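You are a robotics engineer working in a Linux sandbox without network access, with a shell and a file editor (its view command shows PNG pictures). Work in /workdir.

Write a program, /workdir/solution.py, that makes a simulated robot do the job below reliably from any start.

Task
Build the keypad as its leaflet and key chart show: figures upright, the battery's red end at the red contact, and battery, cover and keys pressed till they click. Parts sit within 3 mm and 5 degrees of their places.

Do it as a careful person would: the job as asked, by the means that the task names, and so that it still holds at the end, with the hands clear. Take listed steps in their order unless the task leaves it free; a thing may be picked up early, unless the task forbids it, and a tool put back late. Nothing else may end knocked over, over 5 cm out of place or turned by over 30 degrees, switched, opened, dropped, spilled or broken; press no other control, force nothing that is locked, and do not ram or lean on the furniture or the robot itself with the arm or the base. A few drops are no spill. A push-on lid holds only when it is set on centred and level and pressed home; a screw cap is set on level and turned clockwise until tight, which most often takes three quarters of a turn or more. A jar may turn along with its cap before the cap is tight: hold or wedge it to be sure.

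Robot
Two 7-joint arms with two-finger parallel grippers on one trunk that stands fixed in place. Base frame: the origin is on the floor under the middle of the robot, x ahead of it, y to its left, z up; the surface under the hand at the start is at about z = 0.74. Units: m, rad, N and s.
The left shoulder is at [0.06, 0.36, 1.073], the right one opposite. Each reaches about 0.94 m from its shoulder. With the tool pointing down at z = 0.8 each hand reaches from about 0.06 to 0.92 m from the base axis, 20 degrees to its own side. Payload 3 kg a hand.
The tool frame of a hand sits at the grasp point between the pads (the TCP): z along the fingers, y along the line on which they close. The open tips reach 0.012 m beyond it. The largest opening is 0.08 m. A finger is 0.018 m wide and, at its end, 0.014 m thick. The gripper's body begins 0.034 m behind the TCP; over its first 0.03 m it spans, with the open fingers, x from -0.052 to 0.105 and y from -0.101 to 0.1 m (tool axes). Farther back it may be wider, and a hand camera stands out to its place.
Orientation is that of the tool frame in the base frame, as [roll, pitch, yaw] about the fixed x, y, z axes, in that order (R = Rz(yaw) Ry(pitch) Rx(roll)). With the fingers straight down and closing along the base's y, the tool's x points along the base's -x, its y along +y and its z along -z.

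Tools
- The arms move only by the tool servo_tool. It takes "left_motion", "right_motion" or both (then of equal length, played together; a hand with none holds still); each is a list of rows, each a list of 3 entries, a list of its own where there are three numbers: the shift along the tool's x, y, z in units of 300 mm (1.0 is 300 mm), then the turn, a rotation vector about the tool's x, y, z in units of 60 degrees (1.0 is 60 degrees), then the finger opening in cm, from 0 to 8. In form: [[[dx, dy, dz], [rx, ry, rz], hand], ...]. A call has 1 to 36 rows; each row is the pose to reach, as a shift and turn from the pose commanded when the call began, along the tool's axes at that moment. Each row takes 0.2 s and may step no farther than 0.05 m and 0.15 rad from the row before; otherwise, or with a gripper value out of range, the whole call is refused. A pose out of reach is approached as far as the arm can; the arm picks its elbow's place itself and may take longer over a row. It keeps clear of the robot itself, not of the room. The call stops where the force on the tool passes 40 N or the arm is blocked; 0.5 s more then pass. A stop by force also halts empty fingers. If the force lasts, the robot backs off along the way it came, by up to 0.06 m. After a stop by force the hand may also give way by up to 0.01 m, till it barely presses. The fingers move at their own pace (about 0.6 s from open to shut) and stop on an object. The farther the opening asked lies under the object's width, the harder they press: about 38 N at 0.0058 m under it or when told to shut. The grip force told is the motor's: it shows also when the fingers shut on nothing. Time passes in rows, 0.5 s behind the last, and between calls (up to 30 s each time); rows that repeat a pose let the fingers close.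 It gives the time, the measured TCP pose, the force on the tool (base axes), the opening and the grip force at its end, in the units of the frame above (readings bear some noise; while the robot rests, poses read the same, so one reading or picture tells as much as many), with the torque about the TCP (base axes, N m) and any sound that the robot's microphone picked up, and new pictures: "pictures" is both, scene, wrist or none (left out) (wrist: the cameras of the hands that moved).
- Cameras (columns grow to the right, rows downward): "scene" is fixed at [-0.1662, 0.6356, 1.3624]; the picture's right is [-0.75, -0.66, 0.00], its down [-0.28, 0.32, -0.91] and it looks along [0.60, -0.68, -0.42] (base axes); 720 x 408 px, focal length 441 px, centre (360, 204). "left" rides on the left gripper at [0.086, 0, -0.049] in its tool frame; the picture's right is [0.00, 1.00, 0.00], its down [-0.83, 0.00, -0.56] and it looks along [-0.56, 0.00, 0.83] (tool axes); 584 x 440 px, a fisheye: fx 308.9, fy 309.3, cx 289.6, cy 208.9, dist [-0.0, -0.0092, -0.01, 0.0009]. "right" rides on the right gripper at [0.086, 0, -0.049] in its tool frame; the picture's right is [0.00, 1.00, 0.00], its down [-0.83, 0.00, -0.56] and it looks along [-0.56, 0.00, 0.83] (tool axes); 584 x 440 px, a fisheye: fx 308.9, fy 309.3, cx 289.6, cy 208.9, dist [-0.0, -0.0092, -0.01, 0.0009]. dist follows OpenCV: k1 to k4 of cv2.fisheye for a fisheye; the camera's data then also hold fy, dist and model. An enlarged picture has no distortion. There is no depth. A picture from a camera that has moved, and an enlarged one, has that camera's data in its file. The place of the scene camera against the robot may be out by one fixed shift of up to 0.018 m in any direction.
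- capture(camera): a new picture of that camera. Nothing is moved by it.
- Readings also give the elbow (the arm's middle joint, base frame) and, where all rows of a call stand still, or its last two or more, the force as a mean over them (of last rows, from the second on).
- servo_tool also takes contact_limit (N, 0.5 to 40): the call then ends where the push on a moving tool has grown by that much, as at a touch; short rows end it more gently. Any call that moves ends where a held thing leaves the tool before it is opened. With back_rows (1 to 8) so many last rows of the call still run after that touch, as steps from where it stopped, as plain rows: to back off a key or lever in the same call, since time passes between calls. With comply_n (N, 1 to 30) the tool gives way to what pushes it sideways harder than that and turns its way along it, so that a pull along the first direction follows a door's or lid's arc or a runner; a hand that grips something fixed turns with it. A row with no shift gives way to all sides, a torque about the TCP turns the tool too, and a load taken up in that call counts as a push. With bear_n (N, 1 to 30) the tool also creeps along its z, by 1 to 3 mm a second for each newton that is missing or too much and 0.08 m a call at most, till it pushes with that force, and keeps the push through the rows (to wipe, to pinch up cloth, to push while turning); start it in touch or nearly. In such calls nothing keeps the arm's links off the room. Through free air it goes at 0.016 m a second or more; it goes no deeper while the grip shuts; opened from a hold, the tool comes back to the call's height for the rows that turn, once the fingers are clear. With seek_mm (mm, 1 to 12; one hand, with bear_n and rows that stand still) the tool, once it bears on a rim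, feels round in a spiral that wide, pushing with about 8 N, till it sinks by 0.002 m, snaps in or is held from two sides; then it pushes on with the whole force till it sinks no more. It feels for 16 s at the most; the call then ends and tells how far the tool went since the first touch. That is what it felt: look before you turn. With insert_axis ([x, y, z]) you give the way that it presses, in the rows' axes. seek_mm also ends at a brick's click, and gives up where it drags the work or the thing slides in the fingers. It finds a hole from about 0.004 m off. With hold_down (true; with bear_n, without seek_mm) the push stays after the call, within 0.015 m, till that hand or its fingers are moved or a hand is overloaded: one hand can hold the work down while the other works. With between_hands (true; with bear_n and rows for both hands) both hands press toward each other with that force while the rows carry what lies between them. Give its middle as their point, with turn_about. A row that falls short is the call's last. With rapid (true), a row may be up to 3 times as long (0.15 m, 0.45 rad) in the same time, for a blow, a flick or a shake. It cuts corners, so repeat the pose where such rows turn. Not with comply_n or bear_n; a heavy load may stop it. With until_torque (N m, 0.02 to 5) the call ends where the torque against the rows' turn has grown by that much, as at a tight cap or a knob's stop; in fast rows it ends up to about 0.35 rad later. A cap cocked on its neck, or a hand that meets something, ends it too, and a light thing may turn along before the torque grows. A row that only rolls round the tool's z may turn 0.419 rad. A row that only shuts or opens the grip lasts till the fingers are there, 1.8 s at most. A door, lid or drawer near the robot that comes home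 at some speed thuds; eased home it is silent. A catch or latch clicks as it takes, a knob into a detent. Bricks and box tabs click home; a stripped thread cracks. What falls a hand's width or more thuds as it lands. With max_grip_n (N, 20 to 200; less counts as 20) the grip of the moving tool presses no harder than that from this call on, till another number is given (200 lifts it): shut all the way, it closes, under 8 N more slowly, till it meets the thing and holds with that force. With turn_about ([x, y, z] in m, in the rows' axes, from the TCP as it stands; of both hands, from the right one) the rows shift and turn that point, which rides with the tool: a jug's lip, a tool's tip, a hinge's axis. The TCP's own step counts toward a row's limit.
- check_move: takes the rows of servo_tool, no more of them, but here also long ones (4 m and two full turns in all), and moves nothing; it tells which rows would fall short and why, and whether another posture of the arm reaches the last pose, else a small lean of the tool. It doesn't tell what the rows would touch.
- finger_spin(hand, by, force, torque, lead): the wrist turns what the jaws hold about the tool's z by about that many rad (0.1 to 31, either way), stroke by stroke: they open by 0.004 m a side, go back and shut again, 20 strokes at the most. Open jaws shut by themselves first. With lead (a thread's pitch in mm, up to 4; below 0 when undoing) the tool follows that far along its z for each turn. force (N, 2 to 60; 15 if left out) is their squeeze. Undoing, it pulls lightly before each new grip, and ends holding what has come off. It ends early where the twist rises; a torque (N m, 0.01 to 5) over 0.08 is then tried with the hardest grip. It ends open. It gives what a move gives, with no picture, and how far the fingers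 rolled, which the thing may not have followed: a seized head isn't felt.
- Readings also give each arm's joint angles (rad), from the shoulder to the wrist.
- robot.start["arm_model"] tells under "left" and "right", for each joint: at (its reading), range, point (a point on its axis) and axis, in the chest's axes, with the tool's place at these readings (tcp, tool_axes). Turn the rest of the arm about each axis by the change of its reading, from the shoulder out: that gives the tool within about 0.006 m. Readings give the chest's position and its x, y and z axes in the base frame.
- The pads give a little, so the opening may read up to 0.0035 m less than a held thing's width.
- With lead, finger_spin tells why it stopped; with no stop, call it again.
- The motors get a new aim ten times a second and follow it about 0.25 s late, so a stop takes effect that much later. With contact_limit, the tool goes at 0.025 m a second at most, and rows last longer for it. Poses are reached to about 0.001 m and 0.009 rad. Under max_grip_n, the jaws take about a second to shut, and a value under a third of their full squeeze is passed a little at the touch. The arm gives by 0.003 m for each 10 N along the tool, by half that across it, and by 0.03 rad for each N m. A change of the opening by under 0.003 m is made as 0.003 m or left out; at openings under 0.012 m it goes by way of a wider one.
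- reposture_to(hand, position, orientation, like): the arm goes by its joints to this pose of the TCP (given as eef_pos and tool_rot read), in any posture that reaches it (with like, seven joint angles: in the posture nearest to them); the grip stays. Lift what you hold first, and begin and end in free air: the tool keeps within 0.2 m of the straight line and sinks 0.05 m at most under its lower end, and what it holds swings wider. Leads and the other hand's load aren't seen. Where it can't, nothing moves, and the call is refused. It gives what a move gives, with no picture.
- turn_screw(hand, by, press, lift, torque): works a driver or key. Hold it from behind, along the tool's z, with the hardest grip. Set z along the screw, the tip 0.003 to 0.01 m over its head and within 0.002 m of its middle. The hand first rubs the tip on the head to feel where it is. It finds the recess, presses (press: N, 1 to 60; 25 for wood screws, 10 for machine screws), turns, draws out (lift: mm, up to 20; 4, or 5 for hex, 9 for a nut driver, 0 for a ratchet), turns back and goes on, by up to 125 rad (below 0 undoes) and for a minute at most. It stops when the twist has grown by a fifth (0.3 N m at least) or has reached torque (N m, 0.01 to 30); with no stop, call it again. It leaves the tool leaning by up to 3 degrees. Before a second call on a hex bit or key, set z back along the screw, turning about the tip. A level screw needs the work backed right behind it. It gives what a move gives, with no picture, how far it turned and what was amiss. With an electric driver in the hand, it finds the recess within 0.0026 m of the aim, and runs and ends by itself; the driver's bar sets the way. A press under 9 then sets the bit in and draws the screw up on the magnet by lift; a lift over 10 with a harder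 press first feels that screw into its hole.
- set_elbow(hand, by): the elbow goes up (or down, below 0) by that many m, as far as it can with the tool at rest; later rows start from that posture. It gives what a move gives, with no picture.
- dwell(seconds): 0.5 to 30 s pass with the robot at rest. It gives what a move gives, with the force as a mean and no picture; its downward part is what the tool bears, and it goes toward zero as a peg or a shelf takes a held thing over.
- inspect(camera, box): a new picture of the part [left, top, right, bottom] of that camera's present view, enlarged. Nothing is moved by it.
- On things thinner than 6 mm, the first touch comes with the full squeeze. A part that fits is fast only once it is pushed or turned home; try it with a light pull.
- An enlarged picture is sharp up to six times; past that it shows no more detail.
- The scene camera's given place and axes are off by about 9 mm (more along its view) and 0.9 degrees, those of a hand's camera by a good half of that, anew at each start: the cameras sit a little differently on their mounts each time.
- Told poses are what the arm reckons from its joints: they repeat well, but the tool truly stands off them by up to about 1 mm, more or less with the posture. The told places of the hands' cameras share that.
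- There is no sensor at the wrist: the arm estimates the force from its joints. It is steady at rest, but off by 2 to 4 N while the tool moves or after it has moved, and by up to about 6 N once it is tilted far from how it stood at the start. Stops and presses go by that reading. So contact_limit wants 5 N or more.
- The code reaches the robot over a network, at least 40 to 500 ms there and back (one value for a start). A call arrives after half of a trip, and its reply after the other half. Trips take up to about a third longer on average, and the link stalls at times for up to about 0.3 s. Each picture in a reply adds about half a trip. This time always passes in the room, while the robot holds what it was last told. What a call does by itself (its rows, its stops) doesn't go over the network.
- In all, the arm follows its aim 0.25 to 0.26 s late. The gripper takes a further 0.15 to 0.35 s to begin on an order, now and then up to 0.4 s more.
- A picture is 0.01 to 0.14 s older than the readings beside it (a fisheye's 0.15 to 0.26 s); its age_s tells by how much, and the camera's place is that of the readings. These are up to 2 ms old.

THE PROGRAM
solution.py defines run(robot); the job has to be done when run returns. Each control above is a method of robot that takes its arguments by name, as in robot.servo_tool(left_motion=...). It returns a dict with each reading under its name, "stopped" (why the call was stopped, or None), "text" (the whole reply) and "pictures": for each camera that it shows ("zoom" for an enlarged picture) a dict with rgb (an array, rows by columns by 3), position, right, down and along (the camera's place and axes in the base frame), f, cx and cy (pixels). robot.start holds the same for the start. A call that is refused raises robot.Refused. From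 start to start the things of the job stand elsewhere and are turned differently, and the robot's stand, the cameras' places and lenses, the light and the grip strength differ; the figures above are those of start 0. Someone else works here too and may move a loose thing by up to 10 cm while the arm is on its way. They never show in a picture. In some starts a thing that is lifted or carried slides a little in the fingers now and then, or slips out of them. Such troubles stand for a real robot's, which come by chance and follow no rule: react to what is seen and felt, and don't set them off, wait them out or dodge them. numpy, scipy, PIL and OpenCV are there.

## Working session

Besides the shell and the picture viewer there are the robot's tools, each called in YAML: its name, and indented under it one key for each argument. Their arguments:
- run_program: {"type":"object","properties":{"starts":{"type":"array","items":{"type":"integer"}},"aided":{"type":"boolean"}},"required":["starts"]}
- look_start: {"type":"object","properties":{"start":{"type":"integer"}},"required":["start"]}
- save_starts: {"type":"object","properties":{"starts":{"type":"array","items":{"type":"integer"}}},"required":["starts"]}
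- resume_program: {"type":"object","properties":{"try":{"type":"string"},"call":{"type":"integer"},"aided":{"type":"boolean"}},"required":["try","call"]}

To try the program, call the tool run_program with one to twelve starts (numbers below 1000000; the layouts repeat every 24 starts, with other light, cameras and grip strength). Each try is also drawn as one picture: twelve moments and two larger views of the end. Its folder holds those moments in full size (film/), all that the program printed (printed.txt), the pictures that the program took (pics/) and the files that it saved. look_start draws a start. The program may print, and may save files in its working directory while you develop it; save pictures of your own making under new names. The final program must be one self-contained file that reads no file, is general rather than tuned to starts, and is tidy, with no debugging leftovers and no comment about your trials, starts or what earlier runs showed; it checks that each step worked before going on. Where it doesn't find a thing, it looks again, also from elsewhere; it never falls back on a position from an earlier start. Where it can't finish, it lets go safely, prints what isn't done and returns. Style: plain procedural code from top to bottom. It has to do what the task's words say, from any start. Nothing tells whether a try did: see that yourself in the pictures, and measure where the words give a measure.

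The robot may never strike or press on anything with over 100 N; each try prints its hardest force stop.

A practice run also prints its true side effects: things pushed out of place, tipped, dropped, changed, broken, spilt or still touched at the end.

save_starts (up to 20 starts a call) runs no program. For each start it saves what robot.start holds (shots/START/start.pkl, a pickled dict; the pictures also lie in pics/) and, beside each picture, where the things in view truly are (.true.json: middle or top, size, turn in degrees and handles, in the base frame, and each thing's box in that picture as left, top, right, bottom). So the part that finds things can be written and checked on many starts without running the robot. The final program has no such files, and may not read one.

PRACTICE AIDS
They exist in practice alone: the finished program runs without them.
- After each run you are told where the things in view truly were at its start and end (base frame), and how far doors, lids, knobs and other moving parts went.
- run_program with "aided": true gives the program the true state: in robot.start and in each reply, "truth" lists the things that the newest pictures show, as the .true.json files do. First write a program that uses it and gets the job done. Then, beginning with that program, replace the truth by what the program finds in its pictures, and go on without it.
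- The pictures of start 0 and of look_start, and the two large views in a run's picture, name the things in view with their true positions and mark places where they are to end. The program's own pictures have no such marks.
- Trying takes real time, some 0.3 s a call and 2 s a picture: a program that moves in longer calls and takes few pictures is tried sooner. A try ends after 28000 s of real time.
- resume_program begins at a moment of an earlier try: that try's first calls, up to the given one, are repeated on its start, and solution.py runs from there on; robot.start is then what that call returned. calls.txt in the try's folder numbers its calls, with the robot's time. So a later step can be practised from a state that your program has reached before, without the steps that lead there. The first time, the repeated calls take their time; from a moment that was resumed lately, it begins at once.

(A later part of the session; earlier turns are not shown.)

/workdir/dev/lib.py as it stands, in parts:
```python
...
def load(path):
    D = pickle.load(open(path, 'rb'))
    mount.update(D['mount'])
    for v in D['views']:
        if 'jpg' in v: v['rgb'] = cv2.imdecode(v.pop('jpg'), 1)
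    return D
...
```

run_program:
  starts: [200,201,202,203,204,205,206,207,208,209,210,211]
  aided: false

```text
start 200: the program ran to its end; ended at 807 s after 488 calls; force stops 0; side effects: none; picture: runs/047_start200/film.png
truly, at the start (base frame, m): circuit board middle [0.816, 0.275, 0.77], turned -90.0 degrees; battery cell middle [0.58, 0.171, 0.756], turned -29.0 degrees; keypad cover middle [0.819, -0.044, 0.76], turned -77.0 degrees; seven key cap middle [0.632, 0.24, 0.756], turned 94.0 degrees; eight key cap middle [0.603, -0.128, 0.756], turned 105.0 degrees; nine key cap middle [0.693, 0.191, 0.756], turned -61.0 degrees; four key cap middle [0.704, -0.136, 0.756], turned -175.0 degrees; five key cap middle [0.776, 0.193, 0.756], turned -91.0 degrees; six key cap middle [0.643, -0.153, 0.756], turned -152.0 degrees; one key cap middle [0.827, 0.197, 0.756], turned 47.0 degrees; two key cap middle [0.811, 0.376, 0.756], turned -88.0 degrees; three key cap middle [0.571, -0.08, 0.756], turned 55.0 degrees; zero key cap middle [0.807, -0.154, 0.756], turned -157.0 degrees; clear key cap middle [0.565, 0.256, 0.756], turned 26.0 degrees; total key cap middle [0.592, 0.319, 0.756], turned -33.0 degrees; peg middle [0.62, -0.27, 0.746], turned 5.0 degrees
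truly, at the end (base frame, m): circuit board middle [0.741, 0.104, 0.771], turned -90.0 degrees; battery cell middle [0.752, 0.104, 0.77], turned -90.0 degrees; keypad cover middle [0.74, 0.105, 0.79], turned -90.0 degrees; seven key cap middle [0.764, 0.132, 0.798], turned -90.0 degrees; eight key cap middle [0.764, 0.105, 0.798], turned -90.0 degrees; nine key cap middle [0.764, 0.078, 0.798], turned -89.0 degrees; four key cap middle [0.733, 0.132, 0.798], turned -90.0 degrees; five key cap middle [0.734, 0.105, 0.799], turned -90.0 degrees; six key cap middle [0.733, 0.078, 0.798], turned -91.0 degrees; one key cap middle [0.702, 0.132, 0.798], turned -91.0 degrees; two key cap middle [0.702, 0.105, 0.798], turned -92.0 degrees; three key cap middle [0.702, 0.078, 0.798], turned -90.0 degrees; zero key cap middle [0.671, 0.132, 0.798], turned -90.0 degrees; clear key cap middle [0.671, 0.105, 0.798], turned -89.0 degrees; total key cap middle [0.671, 0.078, 0.798], turned -90.0 degrees; peg middle [0.62, 0.47, 0.746], turned -6.0 degrees
The keypad is built.

start 201: the program ran to its end; ended at 829 s after 520 calls; force stops 0; side effects: none; picture: runs/047_start201/film.png
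truly, at the start (base frame, m): circuit board middle [0.816, 0.325, 0.77], turned -90.0 degrees; battery cell middle [0.621, 0.262, 0.756], turned -154.0 degrees; keypad cover middle [0.792, -0.034, 0.76], turned 7.0 degrees; seven key cap middle [0.919, 0.261, 0.756], turned -178.0 degrees; eight key cap middle [0.681, 0.295, 0.756], turned -111.0 degrees; nine key cap middle [0.667, 0.067, 0.756], turned -6.0 degrees; four key cap middle [0.573, 0.02, 0.756], turned 43.0 degrees; five key cap middle [0.664, 0.412, 0.756], turned -96.0 degrees; six key cap middle [0.625, -0.044, 0.756], turned -34.0 degrees; one key cap middle [0.749, 0.409, 0.756], turned 157.0 degrees; two key cap middle [0.567, 0.353, 0.756], turned -111.0 degrees; three key cap middle [0.599, -0.151, 0.756], turned 12.0 degrees; zero key cap middle [0.572, -0.088, 0.756], turned -82.0 degrees; clear key cap middle [0.867, 0.451, 0.756], turned 48.0 degrees; total key cap middle [0.802, 0.232, 0.756], turned 151.0 degrees; peg middle [0.62, -0.22, 0.746], turned 5.0 degrees
truly, at the end (base frame, m): circuit board middle [0.742, 0.154, 0.771], turned -90.0 degrees; battery cell middle [0.753, 0.154, 0.77], turned -90.0 degrees; keypad cover middle [0.74, 0.155, 0.79], turned -90.0 degrees; seven key cap middle [0.764, 0.182, 0.799], turned -90.0 degrees; eight key cap middle [0.764, 0.155, 0.798], turned -89.0 degrees; nine key cap middle [0.764, 0.128, 0.798], turned -89.0 degrees; four key cap middle [0.733, 0.182, 0.798], turned -89.0 degrees; five key cap middle [0.733, 0.155, 0.798], turned -89.0 degrees; six key cap middle [0.733, 0.128, 0.798], turned -91.0 degrees; one key cap middle [0.702, 0.182, 0.798], turned -90.0 degrees; two key cap middle [0.702, 0.155, 0.798], turned -90.0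 degrees; three key cap middle [0.702, 0.128, 0.798], turned -91.0 degrees; zero key cap middle [0.671, 0.182, 0.798], turned -90.0 degrees; clear key cap middle [0.671, 0.155, 0.798], turned -90.0 degrees; total key cap middle [0.671, 0.128, 0.798], turned -90.0 degrees; blue scrap tray middle [0.63, -0.46, 0.751], turned -90.0 degrees
The keypad is built.

start 202: the program ran to its end; ended at 1257 s after 729 calls; force stops 0; side effects: none; picture: runs/047_start202/film.png
truly, at the start (base frame, m): circuit board middle [0.816, 0.225, 0.77], turned -90.0 degrees; battery cell middle [0.909, 0.133, 0.756], turned -90.0 degrees; keypad cover middle [0.815, -0.115, 0.76], turned -90.0 degrees; seven key cap middle [0.9, 0.293, 0.756], turned 93.0 degrees; eight key cap middle [0.574, -0.052, 0.756], turned -146.0 degrees; nine key cap middle [0.624, -0.027, 0.756], turned 45.0 degrees; four key cap middle [0.634, -0.131, 0.756], turned -127.0 degrees; five key cap middle [0.748, 0.314, 0.756], turned 20.0 degrees; six key cap middle [0.659, -0.223, 0.756], turned 113.0 degrees; one key cap middle [0.712, 0.249, 0.756], turned 176.0 degrees; two key cap middle [0.611, 0.085, 0.756], turned -96.0 degrees; three key cap middle [0.835, -0.192, 0.756], turned 122.0 degrees; zero key cap middle [0.571, -0.171, 0.756], turned 6.0 degrees; clear key cap middle [0.568, 0.097, 0.756], turned -74.0 degrees; total key cap middle [0.594, 0.041, 0.756], turned -88.0 degrees; peg middle [0.62, 0.42, 0.746], turned -6.0 degrees
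truly, at the end (base frame, m): circuit board middle [0.742, 0.054, 0.771], turned -90.0 degrees; battery cell middle [0.753, 0.054, 0.77], turned -90.0 degrees; keypad cover middle [0.74, 0.055, 0.79], turned -90.0 degrees; seven key cap middle [0.764, 0.082, 0.798], turned -90.0 degrees; eight key cap middle [0.764, 0.055, 0.798], turned -90.0 degrees; nine key cap middle [0.764, 0.028, 0.798], turned -90.0 degrees; four key cap middle [0.733, 0.082, 0.798], turned -90.0 degrees; five key cap middle [0.733, 0.055, 0.798], turned -90.0 degrees; six key cap middle [0.733, 0.028, 0.798], turned -90.0 degrees; one key cap middle [0.702, 0.082, 0.798], turned -90.0 degrees; two key cap middle [0.702, 0.055, 0.798], turned -90.0 degrees; three key cap middle [0.702, 0.028, 0.798], turned -88.0 degrees; zero key cap middle [0.671, 0.082, 0.798], turned -90.0 degrees; clear key cap middle [0.671, 0.055, 0.798], turned -91.0 degrees; total key cap middle [0.671, 0.028, 0.798], turned -90.0 degrees; peg middle [0.62, 0.42, 0.746], turned -6.0 degrees
Looking again: battery slipped out of the left hand.
Looking again: cover slipped out of the right hand.
Looking again: 6 slipped out of the right hand.
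Looking again: 3 slipped out of the right hand.
The keypad is built.

start 203: the program ran to its end; ended at 1025 s after 554 calls; force stops 0; side effects: none; picture: runs/047_start203/film.png
truly, at the start (base frame, m): circuit board middle [0.816, 0.225, 0.77], turned -90.0 degrees; battery cell middle [0.748, 0.136, 0.756], turned -165.0 degrees; keypad cover middle [0.823, -0.161, 0.76], turned -105.0 degrees; seven key cap middle [0.576, 0.088, 0.756], turned 89.0 degrees; eight key cap middle [0.832, -0.025, 0.756], turned -138.0 degrees; nine key cap middle [0.887, -0.05, 0.756], turned -9.0 degrees; four key cap middle [0.585, -0.23, 0.756], turned -49.0 degrees; five key cap middle [0.628, 0.156, 0.756], turned 98.0 degrees; six key cap middle [0.689, -0.077, 0.756], turned 116.0 degrees; one key cap middle [0.568, 0.244, 0.756], turned -131.0 degrees; two key cap middle [0.81, 0.152, 0.756], turned -80.0 degrees; three key cap middle [0.618, 0.08, 0.756], turned -151.0 degrees; zero key cap middle [0.628, -0.225, 0.756], turned -93.0 degrees; clear key cap middle [0.633, 0.197, 0.756], turned 124.0 degrees; total key cap middle [0.576, 0.129, 0.756], turned 167.0 degrees; peg middle [0.62, 0.42, 0.746], turned -6.0 degrees
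truly, at the end (base frame, m): circuit board middle [0.741, 0.054, 0.771], turned -90.0 degrees; battery cell middle [0.753, 0.054, 0.771], turned -90.0 degrees; keypad cover middle [0.74, 0.055, 0.79], turned -90.0 degrees; seven key cap middle [0.765, 0.082, 0.798], turned -90.0 degrees; eight key cap middle [0.764, 0.055, 0.798], turned -90.0 degrees; nine key cap middle [0.764, 0.028, 0.798], turned -90.0 degrees; four key cap middle [0.734, 0.082, 0.798], turned -90.0 degrees; five key cap middle [0.733, 0.055, 0.798], turned -90.0 degrees; six key cap middle [0.733, 0.028, 0.798], turned -90.0 degrees; one key cap middle [0.703, 0.082, 0.798], turned -90.0 degrees; two key cap middle [0.702, 0.055, 0.798], turned -90.0 degrees; three key cap middle [0.702, 0.028, 0.798], turned -90.0 degrees; zero key cap middle [0.672, 0.082, 0.798], turned -90.0 degrees; clear key cap middle [0.671, 0.055, 0.798], turned -90.0 degrees; total key cap middle [0.671, 0.028, 0.798], turned -90.0 degrees; peg middle [0.62, 0.42, 0.746], turned -6.0 degrees
Looking again: the fingers met something on their way to cover.
The keypad is built.

start 204: the program ran to its end; ended at 1114 s after 658 calls; force stops 0; side effects: none; picture: runs/047_start204/film.png
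truly, at the start (base frame, m): circuit board middle [0.816, 0.175, 0.77], turned -90.0 degrees; battery cell middle [0.712, 0.259, 0.756], turned -142.0 degrees; keypad cover middle [0.815, -0.165, 0.76], turned -90.0 degrees; seven key cap middle [0.823, 0.264, 0.756], turned -59.0 degrees; eight key cap middle [0.753, -0.076, 0.756], turned -142.0 degrees; nine key cap middle [0.605, 0.034, 0.756], turned 155.0 degrees; four key cap middle [0.8, -0.26, 0.756], turned -48.0 degrees; five key cap middle [0.913, 0.168, 0.756], turned 89.0 degrees; six key cap middle [0.57, -0.142, 0.756], turned -159.0 degrees; one key cap middle [0.607, -0.091, 0.756], turned -168.0 degrees; two key cap middle [0.608, 0.139, 0.756], turned -160.0 degrees; three key cap middle [0.89, -0.062, 0.756], turned -129.0 degrees; zero key cap middle [0.635, -0.135, 0.756], turned -88.0 degrees; clear key cap middle [0.713, 0.142, 0.756], turned 152.0 degrees; total key cap middle [0.589, 0.085, 0.756], turned -30.0 degrees; peg middle [0.62, -0.37, 0.746], turned 5.0 degrees
truly, at the end (base frame, m): circuit board middle [0.741, 0.005, 0.771], turned -90.0 degrees; battery cell middle [0.752, 0.005, 0.771], turned -90.0 degrees; keypad cover middle [0.74, 0.005, 0.79], turned -90.0 degrees; seven key cap middle [0.765, 0.032, 0.799], turned -90.0 degrees; eight key cap middle [0.765, 0.005, 0.799], turned -90.0 degrees; nine key cap middle [0.764, -0.022, 0.798], turned -90.0 degrees; four key cap middle [0.733, 0.032, 0.798], turned -90.0 degrees; five key cap middle [0.733, 0.005, 0.798], turned -90.0 degrees; six key cap middle [0.733, -0.022, 0.798], turned -90.0 degrees; one key cap middle [0.702, 0.032, 0.798], turned -89.0 degrees; two key cap middle [0.702, 0.005, 0.798], turned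 -90.0 degrees; three key cap middle [0.702, -0.022, 0.798], turned -90.0 degrees; zero key cap middle [0.671, 0.032, 0.798], turned -92.0 degrees; clear key cap middle [0.671, 0.005, 0.798], turned -91.0 degrees; total key cap middle [0.671, -0.022, 0.798], turned -91.0 degrees; peg middle [0.62, 0.435, 0.746], turned 8.0 degrees
Looking again: the fingers did not shut on 3.
Looking again: 6 slipped out of the left hand.
The keypad is built.

start 205: the program ran to its end; ended at 995 s after 589 calls; force stops 0; side effects: none; picture: runs/047_start205/film.png
truly, at the start (base frame, m): circuit board middle [0.816, 0.325, 0.77], turned -90.0 degrees; battery cell middle [0.606, 0.359, 0.756], turned -156.0 degrees; keypad cover middle [0.831, -0.048, 0.76], turned 138.0 degrees; seven key cap middle [0.696, 0.463, 0.756], turned -150.0 degrees; eight key cap middle [0.701, -0.072, 0.756], turned 116.0 degrees; nine key cap middle [0.906, 0.147, 0.756], turned 22.0 degrees; four key cap middle [0.566, -0.002, 0.756], turned -165.0 degrees; five key cap middle [0.855, 0.244, 0.756], turned 126.0 degrees; six key cap middle [0.625, -0.049, 0.756], turned -73.0 degrees; one key cap middle [0.571, 0.449, 0.756], turned 6.0 degrees; two key cap middle [0.851, 0.456, 0.756], turned 5.0 degrees; three key cap middle [0.867, 0.106, 0.756], turned -26.0 degrees; zero key cap middle [0.582, -0.163, 0.756], turned 85.0 degrees; clear key cap middle [0.613, 0.307, 0.756], turned 172.0 degrees; total key cap middle [0.603, 0.097, 0.756], turned -37.0 degrees; peg middle [0.62, -0.22, 0.746], turned 5.0 degrees
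truly, at the end (base frame, m): circuit board middle [0.742, 0.154, 0.771], turned -90.0 degrees; battery cell middle [0.753, 0.154, 0.771], turned -90.0 degrees; keypad cover middle [0.74, 0.155, 0.79], turned -90.0 degrees; seven key cap middle [0.764, 0.182, 0.798], turned -90.0 degrees; eight key cap middle [0.764, 0.155, 0.798], turned -90.0 degrees; nine key cap middle [0.764, 0.128, 0.798], turned -90.0 degrees; four key cap middle [0.733, 0.182, 0.798], turned -90.0 degrees; five key cap middle [0.733, 0.155, 0.798], turned -90.0 degrees; six key cap middle [0.733, 0.128, 0.798], turned -90.0 degrees; one key cap middle [0.702, 0.182, 0.798], turned -90.0 degrees; two key cap middle [0.702, 0.155, 0.798], turned -90.0 degrees; three key cap middle [0.702, 0.128, 0.798], turned -90.0 degrees; zero key cap middle [0.671, 0.182, 0.798], turned -90.0 degrees; clear key cap middle [0.671, 0.155, 0.798], turned -90.0 degrees; total key cap middle [0.671, 0.128, 0.798], turned -91.0 degrees; blue scrap tray middle [0.63, -0.46, 0.751], turned -90.0 degrees
Looking again: 6 does not lie as it did.
The keypad is built.

start 206: the program ran to its end; ended at 1006 s after 541 calls; force stops 0; side effects: none; picture: runs/047_start206/film.png
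truly, at the start (base frame, m): circuit board middle [0.816, 0.125, 0.77], turned -90.0 degrees; battery cell middle [0.597, 0.14, 0.756], turned 93.0 degrees; keypad cover middle [0.796, -0.23, 0.76], turned -10.0 degrees; seven key cap middle [0.706, -0.125, 0.756], turned -76.0 degrees; eight key cap middle [0.888, -0.268, 0.756], turned -121.0 degrees; nine key cap middle [0.607, -0.185, 0.756], turned 3.0 degrees; four key cap middle [0.665, -0.197, 0.756], turned -179.0 degrees; five key cap middle [0.606, 0.264, 0.756], turned 30.0 degrees; six key cap middle [0.574, -0.144, 0.756], turned 156.0 degrees; one key cap middle [0.7, 0.068, 0.756], turned -114.0 degrees; two key cap middle [0.747, 0.22, 0.756], turned 30.0 degrees; three key cap middle [0.903, -0.136, 0.756], turned -46.0 degrees; zero key cap middle [0.65, -0.144, 0.756], turned -137.0 degrees; clear key cap middle [0.642, 0.144, 0.756], turned -172.0 degrees; total key cap middle [0.64, 0.063, 0.756], turned -62.0 degrees; peg middle [0.62, -0.42, 0.746], turned 5.0 degrees
truly, at the end (base frame, m): circuit board middle [0.742, -0.045, 0.771], turned -90.0 degrees; battery cell middle [0.753, -0.045, 0.77], turned -90.0 degrees; keypad cover middle [0.74, -0.045, 0.79], turned -90.0 degrees; seven key cap middle [0.764, -0.018, 0.798], turned -90.0 degrees; eight key cap middle [0.764, -0.045, 0.798], turned -90.0 degrees; nine key cap middle [0.764, -0.072, 0.798], turned -90.0 degrees; four key cap middle [0.733, -0.018, 0.798], turned -90.0 degrees; five key cap middle [0.733, -0.045, 0.798], turned -92.0 degrees; six key cap middle [0.733, -0.072, 0.798], turned -90.0 degrees; one key cap middle [0.702, -0.018, 0.798], turned -90.0 degrees; two key cap middle [0.702, -0.045, 0.798],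 turned -91.0 degrees; three key cap middle [0.702, -0.072, 0.798], turned -89.0 degrees; zero key cap middle [0.671, -0.018, 0.798], turned -87.0 degrees; clear key cap middle [0.671, -0.045, 0.798], turned -90.0 degrees; total key cap middle [0.671, -0.072, 0.798], turned -89.0 degrees; peg middle [0.62, -0.42, 0.746], turned 5.0 degrees
The keypad is built.

start 207: the program ran to its end; ended at 939 s after 556 calls; force stops 0; side effects: none; picture: runs/047_start207/film.png
truly, at the start (base frame, m): circuit board middle [0.816, 0.325, 0.77], turned -90.0 degrees; battery cell middle [0.697, 0.267, 0.756], turned -4.0 degrees; keypad cover middle [0.815, -0.015, 0.76], turned -90.0 degrees; seven key cap middle [0.589, 0.293, 0.756], turned -31.0 degrees; eight key cap middle [0.788, 0.063, 0.756], turned -132.0 degrees; nine key cap middle [0.715, 0.229, 0.756], turned 6.0 degrees; four key cap middle [0.58, 0.032, 0.756], turned -31.0 degrees; five key cap middle [0.58, 0.482, 0.753], turned 38.0 degrees; six key cap middle [0.657, -0.026, 0.756], turned -20.0 degrees; one key cap middle [0.698, 0.049, 0.756], turned 125.0 degrees; two key cap middle [0.875, 0.443, 0.756], turned 9.0 degrees; three key cap middle [0.607, -0.042, 0.756], turned -36.0 degrees; zero key cap middle [0.876, 0.143, 0.756], turned -162.0 degrees; clear key cap middle [0.744, 0.432, 0.756], turned 19.0 degrees; total key cap middle [0.585, 0.195, 0.756], turned 121.0 degrees; peg middle [0.62, -0.22, 0.746], turned 5.0 degrees
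truly, at the end (base frame, m): circuit board middle [0.742, 0.154, 0.771], turned -90.0 degrees; battery cell middle [0.753, 0.154, 0.77], turned -90.0 degrees; keypad cover middle [0.74, 0.155, 0.79], turned -90.0 degrees; seven key cap middle [0.764, 0.182, 0.798], turned -89.0 degrees; eight key cap middle [0.765, 0.155, 0.799], turned -90.0 degrees; nine key cap middle [0.764, 0.128, 0.798], turned -90.0 degrees; four key cap middle [0.733, 0.182, 0.798], turned -90.0 degrees; five key cap middle [0.733, 0.155, 0.798], turned -90.0 degrees; six key cap middle [0.733, 0.128, 0.798], turned -90.0 degrees; one key cap middle [0.702, 0.182, 0.798], turned -90.0 degrees; two key cap middle [0.702, 0.155, 0.798], turned -89.0 degrees; three key cap middle [0.702, 0.128, 0.798], turned -90.0 degrees; zero key cap middle [0.671, 0.182, 0.798], turned -90.0 degrees; clear key cap middle [0.671, 0.155, 0.798], turned -92.0 degrees; total key cap middle [0.671, 0.128, 0.798], turned -90.0 degrees; blue scrap tray middle [0.63, -0.46, 0.751], turned -90.0 degrees
The keypad is built.

start 208: the program ran to its end; ended at 1095 s after 553 calls; force stops 0; side effects: none; picture: runs/047_start208/film.png
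truly, at the start (base frame, m): circuit board middle [0.816, 0.325, 0.77], turned -90.0 degrees; battery cell middle [0.749, 0.39, 0.756], turned 137.0 degrees; keypad cover middle [0.815, -0.015, 0.76], turned -90.0 degrees; seven key cap middle [0.633, 0.296, 0.756], turned 14.0 degrees; eight key cap middle [0.624, -0.064, 0.756], turned 177.0 degrees; nine key cap middle [0.581, -0.098, 0.756], turned -5.0 degrees; four key cap middle [0.904, 0.096, 0.756], turned 143.0 degrees; five key cap middle [0.685, 0.341, 0.756], turned -121.0 degrees; six key cap middle [0.692, 0.017, 0.756], turned -28.0 degrees; one key cap middle [0.582, 0.281, 0.756], turned -109.0 degrees; two key cap middle [0.6, 0.425, 0.756], turned 75.0 degrees; three key cap middle [0.579, 0.054, 0.756], turned 122.0 degrees; zero key cap middle [0.805, -0.129, 0.756], turned 74.0 degrees; clear key cap middle [0.748, 0.251, 0.756], turned -11.0 degrees; total key cap middle [0.704, 0.254, 0.756], turned 132.0 degrees; peg middle [0.62, -0.22, 0.746], turned 5.0 degrees
truly, at the end (base frame, m): circuit board middle [0.742, 0.155, 0.771], turned -90.0 degrees; battery cell middle [0.753, 0.155, 0.77], turned -90.0 degrees; keypad cover middle [0.74, 0.155, 0.79], turned -90.0 degrees; seven key cap middle [0.764, 0.182, 0.798], turned -90.0 degrees; eight key cap middle [0.764, 0.155, 0.798], turned -90.0 degrees; nine key cap middle [0.764, 0.128, 0.798], turned -90.0 degrees; four key cap middle [0.733, 0.182, 0.798], turned -90.0 degrees; five key cap middle [0.733, 0.155, 0.798], turned -90.0 degrees; six key cap middle [0.733, 0.128, 0.798], turned -90.0 degrees; one key cap middle [0.702, 0.182, 0.798], turned -91.0 degrees; two key cap middle [0.702, 0.155, 0.798], turned -91.0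 degrees; three key cap middle [0.702, 0.128, 0.798], turned -90.0 degrees; zero key cap middle [0.671, 0.182, 0.798], turned -90.0 degrees; clear key cap middle [0.671, 0.155, 0.798], turned -90.0 degrees; total key cap middle [0.671, 0.128, 0.798], turned -90.0 degrees; blue scrap tray middle [0.63, -0.46, 0.751], turned -90.0 degrees
Looking again: cover does not lie as it did.
The keypad is built.

start 209: the program ran to its end; ended at 969 s after 535 calls; force stops 0; side effects: none; picture: runs/047_start209/film.png
truly, at the start (base frame, m): circuit board middle [0.816, 0.225, 0.77], turned -90.0 degrees; battery cell middle [0.687, 0.29, 0.756], turned 51.0 degrees; keypad cover middle [0.815, -0.115, 0.76], turned -90.0 degrees; seven key cap middle [0.577, 0.183, 0.756], turned 50.0 degrees; eight key cap middle [0.594, -0.249, 0.756], turned 22.0 degrees; nine key cap middle [0.615, 0.069, 0.756], turned 76.0 degrees; four key cap middle [0.613, -0.03, 0.756], turned 160.0 degrees; five key cap middle [0.791, 0.143, 0.756], turned -79.0 degrees; six key cap middle [0.833, -0.211, 0.756], turned -127.0 degrees; one key cap middle [0.855, 0.298, 0.756], turned -4.0 degrees; two key cap middle [0.891, 0.058, 0.756], turned -8.0 degrees; three key cap middle [0.571, -0.077, 0.756], turned 52.0 degrees; zero key cap middle [0.759, -0.232, 0.756], turned 54.0 degrees; clear key cap middle [0.73, 0.138, 0.756], turned -9.0 degrees; total key cap middle [0.818, 0.356, 0.756], turned -98.0 degrees; peg middle [0.62, 0.42, 0.746], turned -6.0 degrees
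truly, at the end (base frame, m): circuit board middle [0.742, 0.055, 0.771], turned -90.0 degrees; battery cell middle [0.753, 0.055, 0.771], turned -90.0 degrees; keypad cover middle [0.74, 0.055, 0.79], turned -90.0 degrees; seven key cap middle [0.764, 0.082, 0.798], turned -90.0 degrees; eight key cap middle [0.764, 0.055, 0.798], turned -90.0 degrees; nine key cap middle [0.764, 0.028, 0.798], turned -90.0 degrees; four key cap middle [0.733, 0.082, 0.798], turned -90.0 degrees; five key cap middle [0.734, 0.055, 0.799], turned -90.0 degrees; six key cap middle [0.733, 0.028, 0.798], turned -90.0 degrees; one key cap middle [0.702, 0.082, 0.798], turned -90.0 degrees; two key cap middle [0.702, 0.055, 0.798], turned -90.0 degrees; three key cap middle [0.702, 0.028, 0.798], turned -90.0 degrees; zero key cap middle [0.671, 0.082, 0.798], turned -90.0 degrees; clear key cap middle [0.671, 0.055, 0.798], turned -90.0 degrees; total key cap middle [0.671, 0.028, 0.798], turned -90.0 degrees; peg middle [0.62, 0.42, 0.746], turned -6.0 degrees
The keypad is built.

start 210: the program ran to its end; ended at 948 s after 558 calls; force stops 0; side effects: none; picture: runs/047_start210/film.png
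truly, at the start (base frame, m): circuit board middle [0.816, 0.225, 0.77], turned -90.0 degrees; battery cell middle [0.866, 0.1, 0.756], turned -1.0 degrees; keypad cover middle [0.848, -0.157, 0.76], turned 5.0 degrees; seven key cap middle [0.787, 0.138, 0.756], turned 97.0 degrees; eight key cap middle [0.783, -0.039, 0.756], turned -65.0 degrees; nine key cap middle [0.683, -0.023, 0.756], turned 86.0 degrees; four key cap middle [0.709, -0.156, 0.756], turned -22.0 degrees; five key cap middle [0.913, 0.301, 0.756], turned 69.0 degrees; six key cap middle [0.575, -0.084, 0.756], turned -39.0 degrees; one key cap middle [0.599, 0.196, 0.756], turned -84.0 degrees; two key cap middle [0.595, 0.037, 0.756], turned -148.0 degrees; three key cap middle [0.877, 0.056, 0.756], turned 131.0 degrees; zero key cap middle [0.623, -0.052, 0.756], turned 162.0 degrees; clear key cap middle [0.625, 0.091, 0.756], turned 63.0 degrees; total key cap middle [0.704, 0.359, 0.756], turned -129.0 degrees; peg middle [0.62, -0.32, 0.746], turned 5.0 degrees
truly, at the end (base frame, m): circuit board middle [0.742, 0.054, 0.771], turned -90.0 degrees; battery cell middle [0.753, 0.054, 0.77], turned -90.0 degrees; keypad cover middle [0.74, 0.055, 0.79], turned -90.0 degrees; seven key cap middle [0.764, 0.082, 0.798], turned -90.0 degrees; eight key cap middle [0.764, 0.055, 0.798], turned -90.0 degrees; nine key cap middle [0.764, 0.028, 0.798], turned -90.0 degrees; four key cap middle [0.733, 0.082, 0.798], turned -90.0 degrees; five key cap middle [0.733, 0.055, 0.798], turned -90.0 degrees; six key cap middle [0.733, 0.028, 0.798], turned -91.0 degrees; one key cap middle [0.702, 0.082, 0.798], turned -92.0 degrees; two key cap middle [0.702, 0.055, 0.798], turned -91.0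 degrees; three key cap middle [0.702, 0.028, 0.798], turned -90.0 degrees; zero key cap middle [0.671, 0.082, 0.798], turned -90.0 degrees; clear key cap middle [0.671, 0.055, 0.798], turned -90.0 degrees; total key cap middle [0.671, 0.028, 0.798], turned -91.0 degrees; peg middle [0.62, 0.42, 0.746], turned -6.0 degrees
The keypad is built.

start 211: the program ran to its end; ended at 1088 s after 546 calls; force stops 0; side effects: none; picture: runs/047_start211/film.png
truly, at the start (base frame, m): circuit board middle [0.816, 0.275, 0.77], turned -90.0 degrees; battery cell middle [0.9, 0.209, 0.756], turned 178.0 degrees; keypad cover middle [0.815, -0.065, 0.76], turned -90.0 degrees; seven key cap middle [0.838, 0.409, 0.756], turned 31.0 degrees; eight key cap middle [0.61, 0.248, 0.756], turned 137.0 degrees; nine key cap middle [0.894, 0.081, 0.756], turned -68.0 degrees; four key cap middle [0.572, -0.191, 0.756], turned 40.0 degrees; five key cap middle [0.574, 0.375, 0.756], turned -161.0 degrees; six key cap middle [0.834, -0.141, 0.756], turned -174.0 degrees; one key cap middle [0.695, 0.214, 0.756], turned -14.0 degrees; two key cap middle [0.592, 0.297, 0.756], turned 65.0 degrees; three key cap middle [0.736, -0.149, 0.756], turned -113.0 degrees; zero key cap middle [0.59, -0.129, 0.756], turned -134.0 degrees; clear key cap middle [0.71, 0.266, 0.756], turned -163.0 degrees; total key cap middle [0.607, 0.156, 0.756], turned -16.0 degrees; peg middle [0.62, -0.27, 0.746], turned 5.0 degrees
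truly, at the end (base frame, m): circuit board middle [0.741, 0.104, 0.771], turned -90.0 degrees; battery cell middle [0.752, 0.104, 0.77], turned -90.0 degrees; keypad cover middle [0.74, 0.105, 0.79], turned -90.0 degrees; seven key cap middle [0.764, 0.132, 0.798], turned -90.0 degrees; eight key cap middle [0.764, 0.105, 0.798], turned -90.0 degrees; nine key cap middle [0.764, 0.078, 0.798], turned -90.0 degrees; four key cap middle [0.733, 0.132, 0.798], turned -91.0 degrees; five key cap middle [0.733, 0.105, 0.798], turned -90.0 degrees; six key cap middle [0.733, 0.078, 0.798], turned -90.0 degrees; one key cap middle [0.702, 0.132, 0.798], turned -89.0 degrees; two key cap middle [0.702, 0.105, 0.798], turned -89.0 degrees; three key cap middle [0.702, 0.078, 0.798], turned -90.0 degrees; zero key cap middle [0.671, 0.132, 0.799], turned -90.0 degrees; clear key cap middle [0.671, 0.105, 0.798], turned -90.0 degrees; total key cap middle [0.671, 0.078, 0.798], turned -90.0 degrees; peg middle [0.62, 0.47, 0.746], turned -6.0 degrees
The keypad is built.
```

View /workdir/runs/047_start202/film.png

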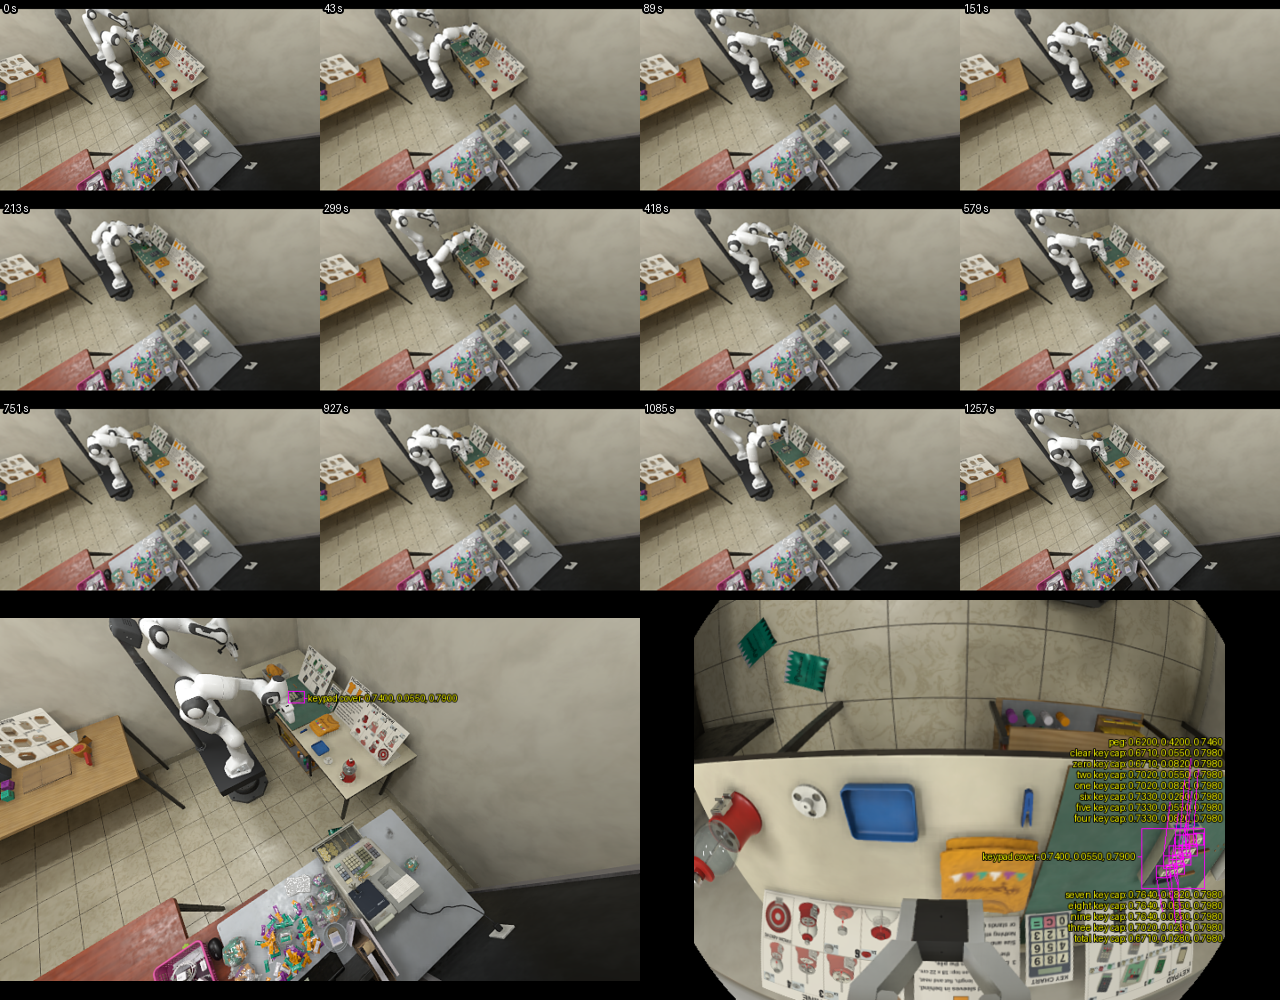

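```bash
cd /workdir; ls shots | tr '\n' ' '; ls shots/0/pics; python3 - <<'EOF'
import json, glob
j = json.load(open(glob.glob('/workdir/shots/0/pics/*left*.true.json')[0]))
T = j if isinstance(j, list) else j['things']
print([t['name'] for t in T]); print(T[0]); print(json.load(open(glob.glob('/workdir/shots/0/pics/*left.json')[0])))
EOF
ls runs/047_start200 runs/047_start200/pics | head -30
```

```text
0 1 10 11 12 13 14 15 16 17 18 19 2 20 21 22 23 3 4 5 6 7 8 9 000_left.json
000_left.png
000_left.true.json
000_right.json
000_right.png
000_right.true.json
000_scene.json
000_scene.png
000_scene.true.json
['circuit board', 'battery cell', 'keypad cover', 'seven key cap', 'eight key cap', 'nine key cap', 'four key cap', 'five key cap', 'six key cap', 'one key cap', 'two key cap', 'three key cap', 'zero key cap', 'clear key cap', 'total key cap', 'peg']
{'name': 'circuit board', 'centre': [0.816, 0.225, 0.77], 'size': [0.088, 0.15, 0.023], 'yaw': -90.0, 'tilt': 0, 'foot_top_z': [0.759, 0.782], 'box': [211, 190, 280, 279]}
{'position': [0.5371, 0.2876, 1.0973], 'right': [-0.0014, 1.0, -0.0014], 'down': [0.8263, 0.002, 0.5632], 'along': [0.5632, -0.0004, -0.8263], 'f': 308.9, 'cx': 289.6, 'cy': 208.9, 'fy': 309.3, 'dist': [-0.0, -0.0092, -0.01, 0.0009], 'model': 'fisheye', 'age_s': 0.205}
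runs/047_start200:
calls.txt
film
film.png
pics
printed.txt
solution.py

runs/047_start200/pics:
000_left.json
000_left.png
000_right.json
000_right.png
000_scene.json
000_scene.png
005_zoom.json
005_zoom.png
008_zoom.json
008_zoom.png
010_zoom.json
010_zoom.png
013_zoom.json
013_zoom.png
019_zoom.json
019_zoom.png
021_zoom.json
021_zoom.png
024_zoom.json
024_zoom.png
026_zoom.json
```

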